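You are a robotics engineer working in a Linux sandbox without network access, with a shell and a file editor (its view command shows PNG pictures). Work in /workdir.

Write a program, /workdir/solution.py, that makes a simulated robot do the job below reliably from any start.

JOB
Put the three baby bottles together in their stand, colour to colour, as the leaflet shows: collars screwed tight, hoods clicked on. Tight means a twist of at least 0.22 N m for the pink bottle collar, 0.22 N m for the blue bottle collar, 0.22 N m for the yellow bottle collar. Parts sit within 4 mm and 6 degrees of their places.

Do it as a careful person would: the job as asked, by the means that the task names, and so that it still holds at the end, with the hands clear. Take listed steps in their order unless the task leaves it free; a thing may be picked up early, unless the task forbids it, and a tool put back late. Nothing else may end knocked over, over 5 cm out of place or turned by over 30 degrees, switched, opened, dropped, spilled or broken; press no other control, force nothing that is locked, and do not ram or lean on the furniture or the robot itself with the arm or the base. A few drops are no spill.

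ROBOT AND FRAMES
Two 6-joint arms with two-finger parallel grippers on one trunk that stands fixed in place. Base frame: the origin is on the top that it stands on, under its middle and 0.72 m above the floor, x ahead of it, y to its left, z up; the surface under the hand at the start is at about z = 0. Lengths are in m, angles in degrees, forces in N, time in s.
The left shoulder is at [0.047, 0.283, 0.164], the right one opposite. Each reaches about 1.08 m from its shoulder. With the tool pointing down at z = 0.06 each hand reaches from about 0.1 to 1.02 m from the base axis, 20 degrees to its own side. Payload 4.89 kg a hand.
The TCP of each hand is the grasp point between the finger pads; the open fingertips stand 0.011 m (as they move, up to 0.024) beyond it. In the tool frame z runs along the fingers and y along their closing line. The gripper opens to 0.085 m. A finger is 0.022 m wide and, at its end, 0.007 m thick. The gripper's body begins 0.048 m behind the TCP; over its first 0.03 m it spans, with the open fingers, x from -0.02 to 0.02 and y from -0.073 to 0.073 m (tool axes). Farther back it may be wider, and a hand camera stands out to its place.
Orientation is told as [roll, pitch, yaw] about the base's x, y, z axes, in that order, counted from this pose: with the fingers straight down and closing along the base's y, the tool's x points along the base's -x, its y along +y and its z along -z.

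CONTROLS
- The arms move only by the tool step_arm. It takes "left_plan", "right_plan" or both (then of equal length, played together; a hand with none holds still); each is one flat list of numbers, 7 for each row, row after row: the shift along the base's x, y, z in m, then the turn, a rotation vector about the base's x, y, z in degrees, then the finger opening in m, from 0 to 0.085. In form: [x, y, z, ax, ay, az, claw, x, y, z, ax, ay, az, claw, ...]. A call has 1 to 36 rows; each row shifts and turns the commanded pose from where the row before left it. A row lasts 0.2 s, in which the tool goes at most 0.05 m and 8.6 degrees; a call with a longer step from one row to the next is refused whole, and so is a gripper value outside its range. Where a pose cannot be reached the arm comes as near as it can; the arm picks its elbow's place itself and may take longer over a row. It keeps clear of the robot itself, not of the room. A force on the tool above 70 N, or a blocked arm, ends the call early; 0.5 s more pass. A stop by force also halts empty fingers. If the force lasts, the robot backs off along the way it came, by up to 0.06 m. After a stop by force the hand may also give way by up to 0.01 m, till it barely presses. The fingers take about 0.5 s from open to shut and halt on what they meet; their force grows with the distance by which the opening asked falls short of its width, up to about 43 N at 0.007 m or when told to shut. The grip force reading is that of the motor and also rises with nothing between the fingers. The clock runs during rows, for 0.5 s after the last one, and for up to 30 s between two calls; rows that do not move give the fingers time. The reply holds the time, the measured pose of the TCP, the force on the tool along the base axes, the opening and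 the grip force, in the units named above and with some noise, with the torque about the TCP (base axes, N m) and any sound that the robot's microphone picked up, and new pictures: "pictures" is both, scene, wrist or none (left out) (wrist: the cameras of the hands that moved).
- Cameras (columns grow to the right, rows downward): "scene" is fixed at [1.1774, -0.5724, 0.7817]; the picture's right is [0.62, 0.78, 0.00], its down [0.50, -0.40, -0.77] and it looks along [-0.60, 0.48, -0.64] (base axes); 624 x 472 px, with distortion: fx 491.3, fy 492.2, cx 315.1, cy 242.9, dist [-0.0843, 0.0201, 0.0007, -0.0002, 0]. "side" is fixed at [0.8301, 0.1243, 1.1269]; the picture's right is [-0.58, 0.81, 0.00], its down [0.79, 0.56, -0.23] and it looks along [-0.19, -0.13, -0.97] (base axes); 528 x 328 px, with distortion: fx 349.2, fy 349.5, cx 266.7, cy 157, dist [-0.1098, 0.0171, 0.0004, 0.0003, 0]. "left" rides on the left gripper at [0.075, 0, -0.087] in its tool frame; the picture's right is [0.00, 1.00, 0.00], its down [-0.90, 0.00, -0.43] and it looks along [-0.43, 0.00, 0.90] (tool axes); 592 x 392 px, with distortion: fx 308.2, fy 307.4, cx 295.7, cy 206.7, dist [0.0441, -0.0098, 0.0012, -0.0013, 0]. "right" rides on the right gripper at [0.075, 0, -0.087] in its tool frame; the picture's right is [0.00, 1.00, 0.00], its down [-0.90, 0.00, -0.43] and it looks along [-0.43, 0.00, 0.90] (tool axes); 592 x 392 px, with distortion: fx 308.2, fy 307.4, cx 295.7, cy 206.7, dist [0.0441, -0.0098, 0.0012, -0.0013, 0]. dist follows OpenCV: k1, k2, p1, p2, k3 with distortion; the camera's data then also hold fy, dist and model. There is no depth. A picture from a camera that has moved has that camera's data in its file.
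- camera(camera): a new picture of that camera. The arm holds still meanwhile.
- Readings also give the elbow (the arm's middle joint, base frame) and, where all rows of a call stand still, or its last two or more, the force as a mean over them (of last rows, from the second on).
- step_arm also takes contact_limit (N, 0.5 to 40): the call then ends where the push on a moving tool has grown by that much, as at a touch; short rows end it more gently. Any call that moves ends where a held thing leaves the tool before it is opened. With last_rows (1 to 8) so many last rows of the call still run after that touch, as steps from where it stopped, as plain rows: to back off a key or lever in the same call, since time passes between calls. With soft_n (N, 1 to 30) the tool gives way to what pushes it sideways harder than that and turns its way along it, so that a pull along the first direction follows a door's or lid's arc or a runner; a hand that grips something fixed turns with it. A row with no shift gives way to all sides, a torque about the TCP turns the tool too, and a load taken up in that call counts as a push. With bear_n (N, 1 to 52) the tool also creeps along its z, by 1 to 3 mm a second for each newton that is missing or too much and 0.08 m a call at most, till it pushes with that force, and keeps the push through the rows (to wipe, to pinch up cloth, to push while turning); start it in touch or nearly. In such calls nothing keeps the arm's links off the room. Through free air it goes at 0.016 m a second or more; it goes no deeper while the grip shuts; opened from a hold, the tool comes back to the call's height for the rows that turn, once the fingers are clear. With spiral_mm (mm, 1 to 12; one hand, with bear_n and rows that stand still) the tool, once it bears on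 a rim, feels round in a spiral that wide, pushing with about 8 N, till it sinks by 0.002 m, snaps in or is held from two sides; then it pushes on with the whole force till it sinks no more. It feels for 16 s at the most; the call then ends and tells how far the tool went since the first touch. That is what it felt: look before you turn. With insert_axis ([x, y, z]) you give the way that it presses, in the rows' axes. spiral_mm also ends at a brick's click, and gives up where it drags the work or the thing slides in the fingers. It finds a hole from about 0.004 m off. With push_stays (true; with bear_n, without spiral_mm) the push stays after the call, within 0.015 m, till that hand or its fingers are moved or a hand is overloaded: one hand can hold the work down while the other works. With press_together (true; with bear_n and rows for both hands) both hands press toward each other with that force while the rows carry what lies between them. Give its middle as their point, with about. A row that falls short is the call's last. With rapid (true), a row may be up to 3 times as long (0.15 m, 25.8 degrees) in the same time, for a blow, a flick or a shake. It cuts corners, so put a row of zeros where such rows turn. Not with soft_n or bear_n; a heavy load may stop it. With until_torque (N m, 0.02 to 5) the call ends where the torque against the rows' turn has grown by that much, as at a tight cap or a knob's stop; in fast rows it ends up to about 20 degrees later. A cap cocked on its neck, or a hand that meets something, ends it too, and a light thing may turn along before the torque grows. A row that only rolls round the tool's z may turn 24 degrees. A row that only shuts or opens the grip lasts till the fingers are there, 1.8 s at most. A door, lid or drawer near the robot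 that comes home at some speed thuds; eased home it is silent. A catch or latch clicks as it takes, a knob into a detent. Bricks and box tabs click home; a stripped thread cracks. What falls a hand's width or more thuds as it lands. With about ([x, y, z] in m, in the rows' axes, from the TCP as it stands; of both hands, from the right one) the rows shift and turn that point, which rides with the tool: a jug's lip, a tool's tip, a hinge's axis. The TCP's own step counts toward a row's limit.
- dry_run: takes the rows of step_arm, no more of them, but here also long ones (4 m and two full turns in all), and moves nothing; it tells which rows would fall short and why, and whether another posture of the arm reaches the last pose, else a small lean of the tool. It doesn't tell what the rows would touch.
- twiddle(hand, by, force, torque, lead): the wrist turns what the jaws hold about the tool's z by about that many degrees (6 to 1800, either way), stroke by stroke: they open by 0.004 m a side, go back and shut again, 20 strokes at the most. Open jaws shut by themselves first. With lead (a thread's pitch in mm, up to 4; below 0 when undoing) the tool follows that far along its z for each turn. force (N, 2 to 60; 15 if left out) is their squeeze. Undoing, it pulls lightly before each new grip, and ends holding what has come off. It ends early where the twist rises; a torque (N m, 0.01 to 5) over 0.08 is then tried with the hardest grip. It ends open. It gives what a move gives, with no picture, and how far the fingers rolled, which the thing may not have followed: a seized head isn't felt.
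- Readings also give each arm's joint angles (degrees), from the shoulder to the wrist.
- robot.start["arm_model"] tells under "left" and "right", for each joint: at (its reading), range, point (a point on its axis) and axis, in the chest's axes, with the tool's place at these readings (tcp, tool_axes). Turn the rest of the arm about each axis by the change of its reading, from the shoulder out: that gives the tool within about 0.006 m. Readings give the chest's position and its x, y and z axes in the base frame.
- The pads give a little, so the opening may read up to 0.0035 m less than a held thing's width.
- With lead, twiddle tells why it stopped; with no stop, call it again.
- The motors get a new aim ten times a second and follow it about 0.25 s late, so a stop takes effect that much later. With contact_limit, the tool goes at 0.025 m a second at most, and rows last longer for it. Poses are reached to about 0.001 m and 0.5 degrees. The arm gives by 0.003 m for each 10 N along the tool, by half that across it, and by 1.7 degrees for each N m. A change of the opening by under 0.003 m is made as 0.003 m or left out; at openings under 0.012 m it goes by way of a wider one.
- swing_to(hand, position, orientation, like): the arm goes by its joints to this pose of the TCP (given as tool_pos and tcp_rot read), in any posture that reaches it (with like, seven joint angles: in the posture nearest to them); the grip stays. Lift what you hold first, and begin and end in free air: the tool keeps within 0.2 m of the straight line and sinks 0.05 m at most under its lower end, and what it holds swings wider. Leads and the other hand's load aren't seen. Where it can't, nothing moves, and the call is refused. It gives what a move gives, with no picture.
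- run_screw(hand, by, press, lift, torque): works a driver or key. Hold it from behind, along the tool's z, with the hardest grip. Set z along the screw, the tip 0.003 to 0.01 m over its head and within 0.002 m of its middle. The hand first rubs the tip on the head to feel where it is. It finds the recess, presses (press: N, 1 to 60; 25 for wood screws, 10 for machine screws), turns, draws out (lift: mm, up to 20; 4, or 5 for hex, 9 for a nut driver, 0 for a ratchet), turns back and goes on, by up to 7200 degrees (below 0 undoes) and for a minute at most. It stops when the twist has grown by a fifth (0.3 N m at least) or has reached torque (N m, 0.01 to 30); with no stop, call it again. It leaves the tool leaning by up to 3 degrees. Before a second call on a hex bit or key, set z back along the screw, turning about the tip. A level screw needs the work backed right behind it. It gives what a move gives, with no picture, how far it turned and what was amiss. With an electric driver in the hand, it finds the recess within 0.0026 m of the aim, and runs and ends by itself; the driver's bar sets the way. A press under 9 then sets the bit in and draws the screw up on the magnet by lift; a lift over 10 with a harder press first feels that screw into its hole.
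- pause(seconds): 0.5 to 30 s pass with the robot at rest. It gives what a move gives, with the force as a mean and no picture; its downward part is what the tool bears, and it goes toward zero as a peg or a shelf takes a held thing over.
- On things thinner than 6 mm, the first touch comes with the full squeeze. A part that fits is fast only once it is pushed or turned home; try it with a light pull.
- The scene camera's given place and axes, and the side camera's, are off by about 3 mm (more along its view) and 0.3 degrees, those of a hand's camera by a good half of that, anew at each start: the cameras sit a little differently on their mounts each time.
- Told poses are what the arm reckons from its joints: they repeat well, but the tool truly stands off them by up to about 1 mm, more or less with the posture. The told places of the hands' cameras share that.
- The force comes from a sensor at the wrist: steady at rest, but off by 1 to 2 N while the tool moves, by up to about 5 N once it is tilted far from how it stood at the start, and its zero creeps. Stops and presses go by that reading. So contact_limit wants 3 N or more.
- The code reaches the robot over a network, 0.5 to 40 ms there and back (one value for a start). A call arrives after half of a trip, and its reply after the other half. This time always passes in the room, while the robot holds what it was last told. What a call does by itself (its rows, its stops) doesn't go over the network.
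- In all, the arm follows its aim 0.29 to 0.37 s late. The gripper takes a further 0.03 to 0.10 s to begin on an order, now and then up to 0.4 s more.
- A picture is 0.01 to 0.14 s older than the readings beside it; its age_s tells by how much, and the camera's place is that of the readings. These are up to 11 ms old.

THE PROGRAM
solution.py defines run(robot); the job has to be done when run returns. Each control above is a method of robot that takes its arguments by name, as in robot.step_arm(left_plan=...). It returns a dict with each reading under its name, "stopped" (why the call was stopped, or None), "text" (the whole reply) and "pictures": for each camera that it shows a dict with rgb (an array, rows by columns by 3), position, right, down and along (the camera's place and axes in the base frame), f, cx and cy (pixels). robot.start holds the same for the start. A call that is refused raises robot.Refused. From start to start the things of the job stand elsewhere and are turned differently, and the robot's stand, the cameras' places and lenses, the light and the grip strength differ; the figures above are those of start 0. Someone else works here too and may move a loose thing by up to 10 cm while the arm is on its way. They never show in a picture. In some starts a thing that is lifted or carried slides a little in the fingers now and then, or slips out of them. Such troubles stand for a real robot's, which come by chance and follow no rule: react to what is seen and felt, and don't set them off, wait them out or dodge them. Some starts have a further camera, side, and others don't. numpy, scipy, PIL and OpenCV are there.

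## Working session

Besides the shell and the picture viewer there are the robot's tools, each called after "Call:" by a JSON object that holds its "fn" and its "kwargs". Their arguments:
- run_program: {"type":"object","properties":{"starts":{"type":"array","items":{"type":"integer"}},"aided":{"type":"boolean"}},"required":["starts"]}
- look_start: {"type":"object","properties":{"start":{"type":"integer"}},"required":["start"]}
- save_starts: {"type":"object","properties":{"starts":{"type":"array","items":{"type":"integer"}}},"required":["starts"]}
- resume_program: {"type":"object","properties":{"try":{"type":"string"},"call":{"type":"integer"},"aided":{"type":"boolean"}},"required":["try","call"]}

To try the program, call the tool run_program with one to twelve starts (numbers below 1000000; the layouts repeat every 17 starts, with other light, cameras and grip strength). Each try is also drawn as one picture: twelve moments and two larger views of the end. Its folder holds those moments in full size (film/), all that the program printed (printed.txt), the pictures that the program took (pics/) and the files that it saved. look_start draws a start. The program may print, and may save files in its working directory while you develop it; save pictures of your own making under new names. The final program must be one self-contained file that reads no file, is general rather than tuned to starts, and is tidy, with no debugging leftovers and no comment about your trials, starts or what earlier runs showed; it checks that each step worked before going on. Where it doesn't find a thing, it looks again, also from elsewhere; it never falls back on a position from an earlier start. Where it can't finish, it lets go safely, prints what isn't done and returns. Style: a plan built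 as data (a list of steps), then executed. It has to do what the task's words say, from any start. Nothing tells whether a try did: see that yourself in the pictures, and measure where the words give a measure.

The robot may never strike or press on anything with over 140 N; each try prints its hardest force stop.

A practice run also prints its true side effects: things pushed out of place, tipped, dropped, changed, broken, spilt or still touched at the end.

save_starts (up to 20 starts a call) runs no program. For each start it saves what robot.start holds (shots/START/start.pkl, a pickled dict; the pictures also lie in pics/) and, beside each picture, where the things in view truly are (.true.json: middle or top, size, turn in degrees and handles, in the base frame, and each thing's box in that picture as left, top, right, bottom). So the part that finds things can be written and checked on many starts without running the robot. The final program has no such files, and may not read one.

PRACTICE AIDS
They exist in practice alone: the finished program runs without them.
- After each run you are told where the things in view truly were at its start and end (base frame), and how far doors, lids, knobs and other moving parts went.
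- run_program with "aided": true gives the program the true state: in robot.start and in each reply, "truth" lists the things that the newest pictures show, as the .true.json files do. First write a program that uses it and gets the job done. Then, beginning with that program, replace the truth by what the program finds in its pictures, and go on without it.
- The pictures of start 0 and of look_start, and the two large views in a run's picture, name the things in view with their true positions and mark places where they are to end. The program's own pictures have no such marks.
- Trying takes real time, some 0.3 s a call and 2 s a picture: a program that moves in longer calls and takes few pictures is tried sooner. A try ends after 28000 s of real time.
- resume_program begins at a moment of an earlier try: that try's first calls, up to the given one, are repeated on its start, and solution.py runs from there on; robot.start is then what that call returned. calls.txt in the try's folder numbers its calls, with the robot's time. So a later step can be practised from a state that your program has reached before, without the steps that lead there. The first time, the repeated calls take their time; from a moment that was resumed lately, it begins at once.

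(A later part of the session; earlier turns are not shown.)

```bash
cd /workdir && cat src/f_find.py src/g_grasp.py
```

```text
# ---------------------------------------------------------------------------- finding things

BELIEVABLE = 0.27       # least support for a thing to count as seen
PART_LEVELS = np.arange(0.009, 0.11, 0.007)


def grid_points(xs, ys, z):
    return block_piece(xs, ys, (z,))


def find_leaflet(views):
    inside = grid_points(np.linspace(-190, 190, 8), np.linspace(20, 280, 6), 0)
    outside = np.vstack([grid_points((-240, 240), np.linspace(20, 280, 6), 0),
                         grid_points(np.linspace(-190, 190, 8), (-25, 325), 0)])
    poses = [Thing(LEAFLET, "", 0.005 * UP, turn(yaw * UP) @ turn([LEAFLET_LEAN, 0, 0]))
             for yaw in range(0, 360, 5)]
    volume = Volume(views, 0.01, np.arange(-0.02, 0.3, 0.02), (-0.3, -0.9), (1.0, 0.9))
    guesses = volume.search(poses, lambda pose: [("pale", 1, pose.place(inside)),
                                                 ("pale", -1, pose.place(outside))], 0.05, 0.15)[:3]
    fits = [refit(guess, views, LEANING, reaches=(0.03, 0.02, 0.012, 0.008, 0.005))
            for guess in guesses]
    return max(zip(guesses, fits), key=lambda pair: pair[0].support + pair[1].support,
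               default=(None, None))[1]


def find_stand(views):
    inside = grid_points((-120, -45, 45, 120), (-30, 0, 30), 22)
    outside = grid_points(np.linspace(-120, 120, 6), (-58, 58), 22)

    def marks(pose):
        return [("pale", 1, pose.place(inside)), ("pale", -1, pose.place(outside)),
                *((colour, 0.5, pose.place(np.vstack([grid_points((x - 8, x + 8), (y,), 5),
                                                      grid_points((x - 10, x + 10), (-32,), 22)])))
                  for colour, (x, y) in SOCKETS.items())]

    poses = [Thing(STAND, "", np.zeros(3), turn(yaw * UP)) for yaw in range(0, 360, 4)]
    guesses = Volume(views, 0.005, (0.005, 0.022)).search(poses, marks, 0.05, 0.8)
    return refit(guesses[0], views, LEVEL, reaches=WIDE[:-2]) if guesses else None


def nearest_views(thing, views, count=6):
    """The closest views that have the thing's middle in sight."""
    centre = thing.centre[None]
    views = [view for view in views
             if view.local(centre)[0, 2] > 0.05 and view.sees(centre, view.project(centre))[0]]
    return sorted(views, key=lambda view: norm(view.position - centre))[:count]


def overlap(a, b):
    """How deep a part reaches into another thing."""
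    spheres = a.spheres()
    return -clearance(spheres[:, :3], spheres[:, 3], b.obstacles(), floor=-1.0)


def find_boards(volume, views):
    def rim(x, y):
        return np.vstack([grid_points((-x, x), np.linspace(-y, y, 12), 10),
                          grid_points(np.linspace(-x, x, 12), (-y, y), 10)])

    poses = [Thing(BOARD, "", np.zeros(3), turn(yaw * UP)) for yaw in range(0, 180, 2)]
    guesses = volume.search(poses, lambda pose: [("light", 1, pose.place(rim(133, 115))),
                                                 ("light", -1, pose.place(rim(144, 126)))],
                            0.2, 0.2)
    return [refit(guess, nearest_views(guess, views), LEVEL) for guess in guesses[:2]]


def find_posts(volume, parts, boards):
    """Posts are told by their dark holes in a ring of wood, or by a vent that stands in them."""
    pose = Thing(POST, "", 0.01 * UP, np.eye(3))
    ring = round_piece((34, 8.5))[::4]
    guesses = volume.search([pose], lambda _: [("dark", 1, pose.place(0.034 * UP[None])),
                                               ("dark", -1, pose.place(ring)),
                                               ("wood", 0.5, pose.place(ring))], 0.02, 0.8)
    guesses[:0] = [pose.moved(part.position * [1, 1, 0]) for part in parts
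                   if part.shape is VENT and part.tilt < 10]
    return [guess for guess in guesses
            if any(board.obstacles()[0].distance(guess.position) < 0.002 for board in boards)]


def resting_poses(shape, colour):
    """Upright, on its side in any direction, and upside down."""
    def rest(yaw, tilt):
        thing = Thing(shape, colour, np.zeros(3), turn(yaw * UP) @ turn([0, tilt, 0]))
        return thing.moved([*-thing.centre[:2], 0.005 - thing.lowest])

    return [rest(0, 0)], [rest(yaw, shape.lies_at) for yaw in range(0, 360, 12)], [rest(0, 180)]


def leaning_poses(part):
    """A part as it would stand on a board's edge, leaning in any direction."""
    return [part.moved(0, turn(25 * heading(way)) @ part.axes.T) for way in range(0, 360, 60)]


def part_marks(pose):
    """Its tint within it, and none of that beside it."""
    ring = heading(np.arange(0, 360, 45.0))
    inside, beside = [], []
    for low, high, radius in MM * np.array(pose.shape.solids):
        for height in np.linspace(low, high, int((high - low) / 0.015) + 3)[1:-1]:
            inside.append(height * UP + (0.7 * radius * ring if radius > 0.01 else ring[:1] * 0))
            beside.append(height * UP + (radius + 0.012) * ring[np.abs(ring @ pose.axes[2]) < 0.5])
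    tint = pose.outlines()[0].tint
    marks = [(tint, 1, pose.place(np.vstack(inside))), (tint, -0.5, pose.place(np.vstack(beside)))]
    if pose.shape is BOTTLE:
        marks.append((pose.colour, 1.5, pose.place(0.061 * UP + 0.024 * ring)))
    return marks


def merit(part):
    """How believable a fitted part is: well seen, resting on something, and rather upright."""
    floating = (8 * max(part.lowest - 0.014, 0) + 20 * max(part.lowest - 0.026, 0)
                + 20 * max(-0.004 - part.lowest, 0))
    return part.support - floating - 0.02 * part.tilt / 90


def find_parts(volume, views, wanted, fixed, earlier):
    """The most believable set of the wanted parts, each given as a shape and a colour, from
    earlier candidates and from what the views show between the fixed things."""
    def free(part, others):
        return all(overlap(part, other) < 0.008 for other in others)

    fixed = [thing for thing in fixed if thing.shape not in (BOARD, POST)]
    candidates, found, wanted = list(earlier), [], list(wanted)
    for extra in (2, 6):        # the second round digs deeper for what is still missing
        for shape, colour in dict.fromkeys(wanted):
            for poses in resting_poses(shape, colour):
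                guesses = [guess for guess in volume.search(poses, part_marks, 0.02, 0.15)
                           if volume.on_table(guess.centre)
                           and free(guess.moved(0.012 * UP), fixed + found)]
                candidates += [refit(guess, nearest_views(guess, views), reaches=WIDE)
                               for guess in guesses[:extra + wanted.count((shape, colour))]]
        for part in sorted(candidates, key=lambda part: -merit(part) - 0.04 * (part in earlier)):
            kind = part.shape, part.colour
            if merit(part) > BELIEVABLE and kind in wanted and free(part, fixed + found):
                wanted.remove(kind)
                found.append(part)
    return found


def grounded(part, boards):
    """A part, raised out of the table or a board if its fit has sunk into one."""
    points = part.place(part.shape.points)
    inland = clearance(points[:, None] * [1, 1, 0], 0.0,
                       [board.obstacles()[0] for board in boards], floor=-1.0) < -0.006
    return part.moved(max((0.01 * inland - points[:, 2]).max(), 0) * UP)

# ---------------------------------------------------------------------------- choosing grasps

LIFT = 0.06
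SWEEP = 36.0            # of a stroke of the wrist while the other hand holds the bottle
ROLLS = np.arange(0, 360, 10.0)
SLANTS = (0, 15, 30, 45, 60, 70, 78, 84, 90)
SPARE_SLANTS = (*SLANTS, 105, 120, 135, 150, 165, 180)
Grasp = namedtuple("Grasp", "cost arm grip held posture")
Meeting = namedtuple("Meeting", "posture grasps")   # the first hand's posture, the second's grasps


def in_hand(part, grip, slant):
    """The part in the tool's frame, with its axis at this angle to the fingers."""
    sine, cosine = np.sin(np.radians(slant)), np.cos(np.radians(slant))
    axis, tip = np.array([sine, 0, -cosine]), fingertip(grip.width)
    if grip in part.shape.grips:
        anchor = np.array([-0.005 * sine, 0, tip - grip.depth])
        height = grip.height + (anchor - [-0.011 * np.sign(sine), 0, tip]) @ axis
    else:
        anchor, height = np.array([0, 0, tip - grip.depth]), grip.height
    return replace(part, position=anchor - height * axis, axes=frame_around(axis))


def holds(part, grips, slants):
    """Each way to hold a part so that only the pads touch it, with its penalty; best first."""
    signed = sorted({sign * slant for slant in slants for sign in (1, -1)} - {-180})
    options = [(grip.penalty + abs(slant - slants[0]) / 45, grip, slant)
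               for grip in grips for slant in signed]
    for penalty, grip, slant in sorted(options):
        held = in_hand(part, grip, slant)
        hand = np.vstack([hand_spheres(grip.width), hand_spheres(grip.opening)])
        hand = hand[hand[:, 3] > 0]
        if clearance(hand[:, :3], hand[:, 3], held.obstacles(), floor=-1.0) > 0.001:
            yield penalty, grip, held


def tool_poses(held, part):
    """The poses of the tool, all round the part's axis, in which it has the part like this."""
    axes = frame_around(part.axis) @ turn(ROLLS[:, None] * UP) @ frame_around(held.axis).T
    return part.position - axes @ held.position, axes


def pose_costs(arm, positions, axes, stations, obstacles):
    """How tight it is for the arm at each pose of the tool, taken over all stations: spheres
    on the tool, and a shift from that pose."""
    gaps, slack = np.full(len(axes), np.inf), np.full(len(axes), np.inf)
    for spheres, shift in stations:
        alive = gaps > 0.0015
        if alive.any():
            postures = arm.chain.solve(positions + shift, axes)[alive]
            gaps[alive] = np.minimum(gaps[alive], arm.gaps(postures, spheres, obstacles, -0.012))
            slack[alive] = np.minimum(slack[alive], arm.chain.slack(postures))
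    costs = 4 * np.clip(1 - gaps / 0.014, 0, 1) ** 2 + np.clip(1 - slack / 12, 0, 1)
    return np.where(gaps > 0.0015, costs, np.inf)


def hold_costs(arm, held, grip, part, rise, obstacles):
    """For each of the tool's poses round the part: the posture, and how awkward it is to come
    along the fingers, shut them and rise by this much."""
    positions, axes = tool_poses(held, part)
    shut, wide = hand_spheres(grip.width), hand_spheres(grip.opening)
    both = np.vstack([shut, wide])
    boards = [thing.obstacles()[0] for thing in arm.things if thing.shape is BOARD]
    hands = positions[:, None] + both[:, :3] @ np.swapaxes(axes, 1, 2)
    above = clearance(hands, both[:, 3], boards) > 0.0012
    stations = [(both, 0),
                *((wide, -share * APPROACH * axes[above, :, 2]) for share in (1, 0.5, 0.25)),
                *((shut, share * rise * UP) for share in (1, 0.5, 0.25) if rise)]
    costs = np.full(len(axes), np.inf)
    costs[above] = pose_costs(arm, positions[above], axes[above], stations, obstacles)
    postures = arm.chain.solve(positions, axes)
    return postures, costs + 2 * arm.wariness(postures)


def beside(arm, *without):
    """What a hand has to keep clear of when it works down on the table or a board."""
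    return arm.fixtures([*without, *(thing for thing in arm.things if thing.shape is BOARD)])


def placing_costs(arm, held, grip, goal, without=()):
    obstacles = beside(arm, *without) + arm.other.body(arm.other.home)
    return hold_costs(arm, held, grip, goal, goal.shape.hover - goal.shape.seat, obstacles)


def best_grasps(arms, part, options, others=None, goal=None, without=()):
    """Grasps of a part, best first; with a goal, those that can also put it there. Others are
    the solids of a hand that has the part; without them the other arm is taken to be at rest."""
    grasps = []
    for penalty, grip, held in options:
        if grasps and penalty > grasps[0].cost:
            break
        for arm in arms:
            obstacles = beside(arm, part, *without) + (others or arm.other.body(arm.other.home))
            postures, costs = hold_costs(arm, held, grip, part, 0 if others else LIFT, obstacles)
            if goal and np.isfinite(costs).any():
                costs += placing_costs(arm, held, grip, goal, [part, *without])[1].min()
            costs += (penalty + angle_between(tool_poses(held, part)[1][..., 2], -UP) / 60
                      + np.nan_to_num(norm((postures - arm.posture) * JOINT_COST)) / 300)
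            grasps += [Grasp(costs[k], arm, grip, held, postures[k]) for k in np.argsort(costs)[:3]
                       if np.isfinite(costs[k])]
        grasps.sort(key=lambda grasp: grasp.cost)
    return grasps


def free_air(arm, held, above):
    """Postures in which the arm has a part well up in the air, not far from a place."""
    count = 400
    places = above * [1, 1, 0] + arm.random.uniform([-0.05, -0.15, 0.2], [0.15, 0.15, 0.38],
                                                    (count, 3))
    leans = heading(arm.random.uniform(0, 360, count)) * arm.random.uniform(0, 80, (count, 1))
    axes = turn(leans) @ turn(arm.random.uniform(0, 360, (count, 1)) * UP) @ TOOL_DOWN
    postures = arm.chain.solve(places, axes)
    spheres = np.vstack([hand_spheres(FULL_OPEN), held.spheres()])
    return postures[(arm.gaps(postures, spheres, arm.fixtures(), CRUISE) > 0.025)
                    & (arm.chain.slack(postures) > 15)][:40]


def best_meeting(grasp, postures, options, sweep=0.0, **terms):
    """Where the hand with this grasp best offers its part to the other hand, or None. It is
    left room to open, and to turn by the sweep or else to draw back."""
    arm, options, meetings = grasp.arm, list(options), []
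    wide = np.vstack([hand_spheres(grasp.grip.width), hand_spheres(grasp.grip.opening)])
    for posture in postures:
        position, axes, _ = arm.chain.frames(posture)
        then = (posture + [0, 0, 0, 0, 0, sweep] if sweep
                else arm.chain.solve(position - APPROACH * axes[:, 2], axes))
        if arm.gaps(then[None], wide, arm.fixtures(terms["without"]))[0] > 0.003:
            others = [solid for step in np.linspace(posture, then, 3) for solid in arm.body(step, wide)]
            grasps = best_grasps([arm.other], grasp.held.carried(position, axes), options, others,
                                 **terms)
            meetings += [Meeting(posture, grasps)] if grasps else []
            if len(meetings) == 3:
                break
    return min(meetings, key=lambda meeting: meeting.grasps[0].cost, default=None)


def fetching(arms, part, goal):
    """Grasps of a part, and the meeting at which it has to change hands, if any."""
    shape = part.shape
    grasps = best_grasps(arms, part, holds(part, shape.grips, SLANTS), goal=goal)
    if grasps:
        return grasps, None
    slants = sorted(SPARE_SLANTS, key=lambda slant: abs(slant - part.tilt))
    grasps = best_grasps(arms, part, holds(part, shape.spare_grips, slants))
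    grasps += best_grasps(arms, part, holds(part, shape.grips, SLANTS))
    for grasp in list({id(grasp.held): grasp for grasp in grasps[::-1]}.values())[::-1][:4]:
        meeting = best_meeting(grasp, free_air(grasp.arm, grasp.held, goal.position),
                               holds(part, shape.grips[::2], SLANTS[::2]), goal=goal, without=[part])
        if meeting:
            return [grasp], meeting
    return None


def tightening(arms, bottle):
    """A grasp of a closed bottle's collar, the meeting at which the other hand holds the bottle,
    and whether it has to be lifted out of the stand for that."""
    grip = CLOSED.grips[0]
    held = in_hand(bottle, grip, 0)
    side_holds = list(holds(bottle, CLOSED.spare_grips[:2], (70, 80, 60, 90)))
    ways = []
    for arm in arms:
        postures, costs = placing_costs(arm, held, grip, bottle, [bottle])
        good = np.flatnonzero(costs < min(costs.min(), 4) + 1.2)
        ways += [(Grasp(costs[good[0]], arm, grip, held, postures[good[0]]),
                  postures[good][np.argsort(np.abs(postures[good, 5]))])] if len(good) else []
    for lifted, (grasp, postures) in itertools.product((False, True), ways):
        places = free_air(grasp.arm, held, bottle.position) if lifted else postures[::2]
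        meeting = best_meeting(grasp, places, side_holds, SWEEP, without=[bottle])
        if meeting and (lifted or meeting.grasps[0].cost < 4):
            return grasp._replace(posture=postures[0]), meeting, lifted
    return None


def pushing(arms, thing, shift):
    """An arm, and postures from which its shut fingers can push a thing along: the leaflet by
    its side edge, a part low down behind its middle."""
    way, shut = unit(shift), hand_spheres(0.0)
    if thing.shape is LEAFLET:
        side, run_up, limit = -np.sign(way @ thing.axes[:, 0]), 0.036, 2.5
        spots = thing.place(np.array([[side * 0.21, up, 0] for up in (0.05, 0.08, 0.11, 0.14)]))
    else:
        points, run_up, limit = thing.place(thing.shape.points), 0.02, 12.0
        spots = [[*(thing.centre + ((faces - thing.centre) @ way).min() * way)[:2], tips + 0.013]
                 for tips in thing.lowest + np.array([0.007, 0.014, 0.022])
                 if len(faces := points[points[:, 2] > tips + 0.004])]
    frames = np.array([turn(lean * heading(towards)) @ tool_axes(yaw) for yaw in range(0, 360, 15)
                       for lean, towards in [(0, 0), *((20, a) for a in range(0, 360, 90))]])
    axes = np.tile(frames, (len(spots), 1, 1))
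    starts = np.repeat(spots, len(frames), axis=0) - 0.012 * axes[..., 2] - run_up * way
    stroke = shift + (run_up - 0.012) * way
    for arm in sorted(arms, key=lambda arm: norm(arm.chain.base - spots[0])):
        others = arm.fixtures([thing]) + arm.other.body(arm.other.home)
        costs = (pose_costs(arm, starts, axes, [(shut, 0), (shut, 0.05 * UP)],
                            others + thing.obstacles())
                 + pose_costs(arm, starts, axes, [(shut, shift), (shut, shift + 0.05 * UP)],
                              others + thing.moved(shift).obstacles())
                 + pose_costs(arm, starts, axes, [(shut, k / 4 * stroke) for k in (4, 3, 2, 1)],
                              others))
        best = [k for k in np.argsort(costs + starts[:, 2])[:4] if costs[k] < limit]
        if best:
            return arm, arm.chain.solve(starts[best], axes[best])
    return None
```

```bash
cd /workdir && cat src/d_vision.py
```

```text
# ---------------------------------------------------------------------------- pictures

# A tint is a stretch in the plane of log(red / green), log(green / blue): its weak end, its
# strong end, and its breadth.
TINTS = {"wood": ((0.22, 0.28), (0.33, 0.47), 0.0), "pale": ((0.1, 0.1), (-0.03, -0.03), 0.0),
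         "pink": ((0.48, -0.1), (1.15, -0.1), 0.14), "blue": ((-0.16, -0.2), (-0.9, -0.6), 0.02),
         "yellow": ((0.19, 0.62), (0.28, 1.7), 0.0), "teal": ((-0.45, 0.16), (-1.2, 0.2), 0.14),
         "amber": ((0.45, 0.95), (0.58, 2.3), 0.0)}
TABLE_CHROMA = np.array([0.24, 0.31])
TABLE = np.array([[-0.1, -0.69], [0.9, 0.69]])      # where things are sought
RAY_STEPS = 0.004 * np.arange(1, 13)[:, None] ** 1.35
Edges = namedtuple("Edges", "points normals offsets strength likeness span blur")


def chroma(rgb):
    logs = np.log(rgb + 8)
    return logs[..., :2] - logs[..., 1:]


def unlikeness(rgb, tint, weakest=0.0):
    """How far colours are from a tint, leaving out this share of its weak end."""
    if tint in ("dark", "light"):
        return (0.6 if tint == "dark" else -1.0) * np.log(rgb.min(axis=-1) + 20)
    weak, strong = np.array(TINTS[tint][:2], np.float32)
    offset, span = chroma(rgb) - weak, strong - weak
    share = np.clip(offset @ span / (span @ span), weakest, 1)
    return np.maximum(norm(offset - share[..., None] * span) - TINTS[tint][2], 0)


def glare(inner, outer):
    """Glare turns yellow to the tint of wood; then only its brightness tells it apart."""
    return (0.8 * np.clip((inner[..., 0] - 225) / 20, 0, 1)
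            * np.clip((inner[..., 1] - outer[..., 1]) / 25, 0, 1))


class View:
    """One picture, with the pixels that the robot covers masked."""

    def __init__(self, picture, mount):
        self.mount = mount      # shift and turn from the camera's told pose to its true one
        self.told_position = np.array(picture["position"])
        self.told_axes = Rotation.from_matrix(
            np.column_stack([picture["right"], picture["down"], picture["along"]])).as_matrix()
        self.focal = np.array([picture["f"], picture.get("fy", picture["f"])])
        self.middle = np.array([picture["cx"], picture["cy"]])
        self.distortion = picture.get("dist", np.zeros(5))
        self.rgb = self.balanced(cv2.GaussianBlur(picture["rgb"].astype(np.float32), (0, 0), 0.6))
        self.hidden_from = np.full(self.rgb.shape[:2], np.inf, np.float32)      # a depth
        self.screens = []       # boxes that hide what lies behind them
        self.follow_mount()

    @staticmethod
    def balanced(rgb):
        """Take out the colour cast, going by the wood of the table."""
        seen, wood = chroma(rgb[::4, ::4]).reshape(-1, 2), TABLE_CHROMA
        for radius in (0.14, 0.1, 0.07):
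            near = seen[norm(seen - wood) < radius]
            if len(near) > 0.05 * len(seen):
                wood = np.median(near, axis=0)
        red, blue = wood - TABLE_CHROMA
        return (rgb + 8) * np.exp([-red, 0, blue]).astype(np.float32) - 7.99

    def follow_mount(self):
        self.position = self.told_position + self.told_axes @ self.mount[:3]
        self.axes = self.told_axes @ turn(self.mount[3:])

    def local(self, points):
        return (points - self.position) @ self.axes

    def project(self, points):
        local = self.local(points)
        x, y = np.moveaxis(local[..., :2] / np.maximum(local[..., 2:], 0.005), -1, 0)
        k1, k2, p1, p2, k3 = self.distortion
        r = np.minimum(x * x + y * y, 2.0)
        gain = 1 + r * (k1 + r * (k2 + r * k3)) + 2 * (p1 * np.clip(y, -2, 2)
                                                       + p2 * np.clip(x, -2, 2))
        return np.stack([x * gain + p2 * r, y * gain + p1 * r], -1) * self.focal + self.middle

    def hide(self, points, radii=0.0):
        """Mask what lies behind the convex hull of these points or spheres."""
        depth = self.local(points)[:, 2]
        radii = np.broadcast_to(radii, depth.shape)
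        ahead = depth > radii + 0.008
        if ahead.any():
            ring = heading(np.arange(0, 360, 30.0))
            rays = unit(points[ahead] - self.position)
            across = unit(np.cross(rays, self.axes[:, 1]))
            rims = points[ahead, None] + radii[ahead, None, None] * 1.05 * (
                ring[:, :1] * across[:, None] + ring[:, 1:2] * np.cross(rays, across)[:, None])
            hull = cv2.convexHull(self.project(rims).reshape(-1, 2).round().astype(np.int32))
            mask = cv2.fillConvexPoly(np.zeros(self.hidden_from.shape, np.uint8), hull, 1)
            np.minimum(self.hidden_from, np.min(depth - radii), out=self.hidden_from,
                       where=cv2.polylines(mask, [hull], True, 1, 4) > 0)

    def sees(self, points, pixels):
        height, width = self.hidden_from.shape
        column, row = np.moveaxis(pixels.round().astype(int), -1, 0)
        seen = (column > 1) & (column < width - 2) & (row > 1) & (row < height - 2)
        seen[seen] = self.hidden_from[row[seen], column[seen]] > self.local(points[seen])[:, 2]
        for screen in self.screens:
            eye = (self.position - screen.centre) @ screen.axes
            ends = (points - screen.centre) @ screen.axes
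            share = eye[2] / (eye[2] - ends[..., 2] + 1e-9)
            through = eye[:2] + share[..., None] * (ends[..., :2] - eye[:2])
            seen &= ~((share > 0) & (share < 0.93) & (np.abs(through) < screen.half[:2]).all(-1))
        return seen

    def sample(self, pixels, image=None):
        return cv2.remap(self.rgb if image is None else image, pixels.astype(np.float32), None,
                         cv2.INTER_LINEAR, borderMode=cv2.BORDER_REPLICATE)

    def evidence(self):
        """For each tint, how surely each pixel shows it."""
        weights = np.exp(-(np.array([unlikeness(self.rgb, tint) for tint in TINTS]) / 0.12) ** 2)
        brightness = self.rgb.max(axis=-1)
        shares = dict(zip(TINTS, weights / (weights.sum(axis=0) + 1e-4)
                          * np.clip(brightness / 25 - 1, 0, 1)))
        wood, patch = shares["wood"] + 1e-3, (41, 41)
        relative = brightness * cv2.blur(wood, patch) / cv2.blur(wood * (brightness + 1), patch)
        return {**shares, "dark": np.clip(2.2 - 3 * relative, 0, 1),
                "light": wood * np.clip(5 * (relative - 1), -1, 1)}

    def flatten(self, points):
        """Places in a picture without distortion."""
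        local = self.local(points)
        return self.focal * local[..., :2] / np.maximum(local[..., 2:], 0.02)

    def hull(self, piece):
        """The corners of a convex piece's outline, in space and in the picture, and its sides."""
        flat = self.flatten(piece)
        order = cv2.convexHull(flat.astype(np.float32), returnPoints=False)[:, 0]
        order = np.append(order, order[0])
        sides = np.diff(flat[order], axis=0)
        return piece[order], flat[order[:-1]], norm(sides), unit(sides[:, ::-1] * [1, -1])

    def trace_piece(self, piece):
        corners, _, lengths, outward = self.hull(piece)
        marks = np.append(0, np.cumsum(lengths))
        along = np.arange(0, marks[-1], max(2.5, marks[-1] / 150))
        side = np.searchsorted(marks, along, side="right") - 1
        share = ((along - marks[side]) / lengths[side])[:, None]
        return corners[side] + share * (corners[side + 1] - corners[side]), outward[side]

    def trace_band(self, rims):
        facing = dot(unit(rims - rims.mean(axis=1, keepdims=True)), unit(self.position - rims))
        flat = self.flatten(rims)
        normals = unit(np.roll(flat, 1, axis=1) - np.roll(flat, -1, axis=1))[..., ::-1] * [1, -1]
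        widths = dot(normals, flat - flat[::-1])
        shows = (facing > 0.05) & (np.abs(widths) > 2)
        return rims[shows], (normals * np.sign(widths)[..., None])[shows]

    def trace(self, outline, alike=()):
        """Points along an outline, with their normals in the picture. It does not show against
        its own pieces, or against others that are alike in tint."""
        if outline.band:
            points, normals = self.trace_band(np.array(outline.pieces))
        else:
            points, normals = map(np.vstack, zip(*map(self.trace_piece, outline.pieces)))
            alike = [*outline.pieces, *alike]
        beyond = self.flatten(points) + 1.5 * normals
        shows = np.full(len(points), self.local(np.vstack(outline.pieces))[:, 2].min() > 0.02)
        for _, corners, _, outward in map(self.hull, alike):
            shows &= (beyond @ outward.T > dot(corners, outward)).any(axis=1)
        return points[shows], normals[shows]

    def edges(self, outline, reach, solids, alike):
        """For the points of an outline that these solids do not hide: how many pixels farther
        out the edge of its tint lies, within this reach (m), and how distinct that edge is."""
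        points, normals = self.trace(outline, alike)
        pixels = self.project(points)
        seen = self.sees(points, pixels)
        if solids and seen.any():
            rays = points[:, None] + RAY_STEPS * unit(self.position - points)[:, None]
            seen &= clearance(rays, 0.0, solids, floor=-1.0, horizon=0.0) > -0.001
        if seen.sum() < 4:
            return None
        points, normals, pixels = points[seen], normals[seen], pixels[seen]
        scale = self.focal[0] / np.median(self.local(points)[:, 2])
        span = int(np.clip(reach * scale, 2, 24))
        steps = np.arange(-span - 3, span + 4)
        rgb = self.sample(pixels[:, None] + steps[:, None] * normals[:, None])
        unlike = unlikeness(rgb, outline.tint, weakest=0.35)
        contrast = np.maximum(np.clip((unlike[:, 4:] - unlike[:, :-4]) / 0.2, 0, 1),
                              shine := glare(rgb[:, :-4], rgb[:, 4:]) * (outline.tint == "yellow"))
        slope = norm(rgb[:, 3:-1] - rgb[:, 1:-3])
        merit = contrast * np.sqrt(slope) * np.exp(-0.5 * (steps[2:-2] / (span + 1)) ** 2)
        rows, best = np.arange(len(points)), 1 + merit[:, 1:-1].argmax(axis=1)
        before, peak, after = ((contrast * slope)[rows, best + k] for k in (-1, 0, 1))
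        nudge = 0.5 * (after - before) / np.maximum(2 * peak - before - after, 1e-3)
        likeness = (np.clip(2 - unlikeness(rgb[rows, best], outline.tint) / 0.14, 0, 1)
                    if outline.tint in TINTS else np.ones(len(rows)))
        return Edges(points, normals, steps[2 + best] + np.clip(nudge, -1, 1), contrast[rows, best],
                     np.maximum(likeness, shine[rows, best]), span, max(MM * scale, 1.0))


class Volume:
    """The tints that several views agree on, in a grid of points over the table."""

    def __init__(self, views, step, levels, low=TABLE[0], high=TABLE[1]):
        self.step, self.levels, self.low = step, np.asarray(levels), np.asarray(low)
        grid = np.stack(np.meshgrid(*(np.arange(a, b, step) for a, b in zip(low, high)), [0],
                                    indexing="ij"), axis=-1)[:, :, 0].astype(np.float32)
        self.counts = np.zeros((len(levels), *grid.shape[:2]), np.float32)
        self.shares = {tint: self.counts.copy() for tint in (*TINTS, "dark", "light")}
        for view in views:
            evidence = view.evidence()
            for level, height in enumerate(levels):
                points = grid + height * UP
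                pixels = view.project(points)
                seen = view.sees(points, pixels)
                self.counts[level] += seen
                for tint, image in evidence.items():
                    self.shares[tint][level] += seen * view.sample(pixels, image)
        for share in self.shares.values():
            share /= self.counts + 0.5

    def on_table(self, place):
        """Whether this place was seen more than once, and with wood all round it."""
        ring = place[:2] + 0.055 * heading(np.arange(0, 360, 15.0))[:, :2]
        cells = np.clip(np.round((ring - self.low) / self.step).astype(int), 0,
                        np.array(self.counts.shape[1:]) - 1)
        return (self.shares["wood"][0][tuple(cells.T)].mean() > 0.36
                and self.counts[0][tuple(cells.T)].mean() > 1.3)

    def score(self, marks):
        """How well marks (tint, weight, points) fit when shifted to each place of the grid."""
        total = np.zeros(self.counts.shape[1:], np.float32)
        rows, columns = total.shape
        for tint, weight, points in marks:
            levels = np.abs(points[:, 2:] - self.levels).argmin(axis=1)
            for level, (i, j) in zip(levels, np.round(points[:, :2] / self.step).astype(int)):
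                total[max(-i, 0):rows - max(i, 0), max(-j, 0):columns - max(j, 0)] += (
                    self.shares[tint][level, max(i, 0):rows + min(i, 0),
                                      max(j, 0):columns + min(j, 0)] * (weight / len(points)))
        return total

    def search(self, things, marks_of, apart, least):
        """Good places for any of these poses of a thing, best first."""
        scores = np.array([self.score(marks_of(thing)) for thing in things])
        best = scores.max(axis=0)
        peaks = np.argwhere((best == ndimage.maximum_filter(best, int(2 * apart / self.step) + 1))
                            & (best > least))
        peaks = sorted(peaks, key=lambda peak: -best[tuple(peak)])[:30]
        return [replace(things[scores[:, i, j].argmax()], support=best[i, j])
                .moved([*(self.low + self.step * np.array([i, j])), 0]) for i, j in peaks]


# ---------------------------------------------------------------------------- fitting shapes

# How far a pose may be from its guess: along, then about, the three axes of a frame.
Leeway = namedtuple("Leeway", "spread frame", defaults=[np.eye(3)])
FREE = Leeway((0.03, 0.03, 0.012, 25, 25, 25))
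LEVEL = Leeway((0.03, 0.03, 0.0003, 0.1, 0.1, 15))
STACKED = Leeway((0.002, 0.002, 0.0003, 0.1, 0.1, 0.1))
LEANING = Leeway((0.03, 0.03, 0.002, 0.5, 0.5, 15))
MOUNT_SPREAD = np.array([0.003, 0.003, 0.003, 0.3, 0.3, 0.3])
VIEW_SPREAD = 0.0007
CLOSE = (0.004, 0.003, 0.002, 0.0015)       # how far edges are sought, round by round
NARROW = (0.008, 0.006, 0.004, 0.002, 0.0015)
WIDE = (0.015, 0.011, 0.008, 0.006, 0.004, 0.003, 0.002, 0.0015)


def pose_error(thing, guess, frame):
    spin = Rotation.from_matrix(thing.axes @ guess.axes.T).as_rotvec(degrees=True)
    return np.append((thing.centre - guess.centre) @ frame, spin @ frame)


def edge_slopes(view, edges, centre, frame):
    """How the edges' offsets change with a thing's shift and turn, and with the view's mount."""
    local = view.local(edges.points)
    pull = edges.normals * view.focal / local[:, 2:]
    pull = np.column_stack([pull, -dot(pull, local[:, :2]) / local[:, 2]])
    push = pull @ view.axes.T
    pose = np.hstack([push @ frame, np.radians(np.cross(edges.points - centre, push)) @ frame])
    return pose, push, -np.hstack([pull, np.radians(np.cross(local, pull))])


def support_of(hits, outlines):
    """The share of points that lie on an edge; each of a thing's outlines has to show."""
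    counts = np.bincount(outlines)
    shares = (np.bincount(outlines, hits) + 1) / (counts + 2)
    return np.prod(shares ** (counts / max(len(hits), 1))) * len(hits) / (len(hits) + 8)


def fit(guesses, leeways, views, reaches=NARROW, among=(), calibrate=False):
    """Move things till their outlines lie on the edges in the views. They may hide each other,
    or be hidden by the things they are among. Each view may be off by a little of its own;
    with calibrate, the mount that the views share is fitted as well."""
    things = list(guesses)
    first_view, size = 6 * len(things), 6 * len(things) + 3 * len(views) + 6
    spreads = np.concatenate([*(leeway.spread for leeway in leeways),
                              [VIEW_SPREAD] * 3 * len(views),
                              MOUNT_SPREAD * (1 if calibrate else 1e-4)])
    shifts = np.zeros((len(views), 3))
    for reach in reaches:
        columns = []
        for t, thing in enumerate(things):
            others = [other for other in (*things, *among) if other is not thing]
            solids = [solid for other in others for solid in other.obstacles()]
            backdrop = [outline for other in others for outline in other.outlines()]
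            for (v, view), (o, outline) in itertools.product(enumerate(views),
                                                             enumerate(thing.outlines())):
                alike = [piece for tint, pieces, band in backdrop for piece in pieces
                         if tint == outline.tint and not band]
                edges = view.edges(outline._replace(pieces=[p + shifts[v] for p in outline.pieces]),
                                   reach, solids, alike)
                if edges is not None:
                    rows, own = np.zeros((len(edges.points), size)), first_view + 3 * v
                    rows[:, 6 * t:6 * t + 6], rows[:, own:own + 3], rows[:, -6:] = edge_slopes(
                        view, edges, thing.centre, leeways[t].frame)
                    columns.append((rows * spreads, *np.broadcast_arrays(*edges[2:], t, o)))
        if not columns:
            return [replace(thing, support=0.0) for thing in guesses]
        slopes, gaps, strength, likeness, spans, blur, owners, outlines = map(np.concatenate,
                                                                              zip(*columns))
        errors = np.concatenate([*(pose_error(thing, guess, leeway.frame) for thing, guess, leeway
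                                   in zip(things, guesses, leeways)), shifts.ravel(),
                                 views[0].mount * calibrate])
        change = np.zeros(size)
        for tolerance in (0.6, 0.4, 0.25, 0.25):
            misfit = (gaps - slopes @ change) / np.maximum(tolerance * spans, 0.7)
            trust = strength * (0.3 + 0.7 * likeness) / (blur * (1 + misfit ** 2)) ** 2
            change = np.linalg.solve(slopes.T @ (trust[:, None] * slopes) + np.eye(size),
                                     slopes.T @ (trust * gaps) - errors / spreads)
        hits = strength * likeness * np.exp(-0.5 * ((gaps - slopes @ change) / blur) ** 2)
        change *= spreads
        things = [replace(thing.moved(leeway.frame @ step[:3], turn(leeway.frame @ step[3:])),
                          support=support_of(hits[owners == t], outlines[owners == t]))
                  for t, (thing, leeway, step)
                  in enumerate(zip(things, leeways, change[:first_view].reshape(-1, 6)))]
        shifts += change[first_view:-6].reshape(-1, 3)
        if calibrate:
            views[0].mount += change[-6:]
            for view in views:
                view.follow_mount()
    return things


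def refit(thing, views, leeway=FREE, **options):
    return fit([thing], [leeway], views, **options)[0]


def settle(thing, views, leeway=FREE, reaches=NARROW, among=()):
    """Refit a thing, but move it far or change its tilt only where the pictures call for that."""
    steady = leeway._replace(spread=(*leeway.spread[:3], 0.1, 0.1, 0.1))
    fits = [(refit(thing, views, freedom, reaches=search, among=among), doubt)
            for freedom, search, doubt in ((steady, CLOSE, 0.0), (steady, reaches, 0.03),
                                           (leeway, CLOSE, 0.06), (leeway, reaches, 0.08))]
    return max(fits, key=lambda pair: pair[0].support - pair[1])[0]
```

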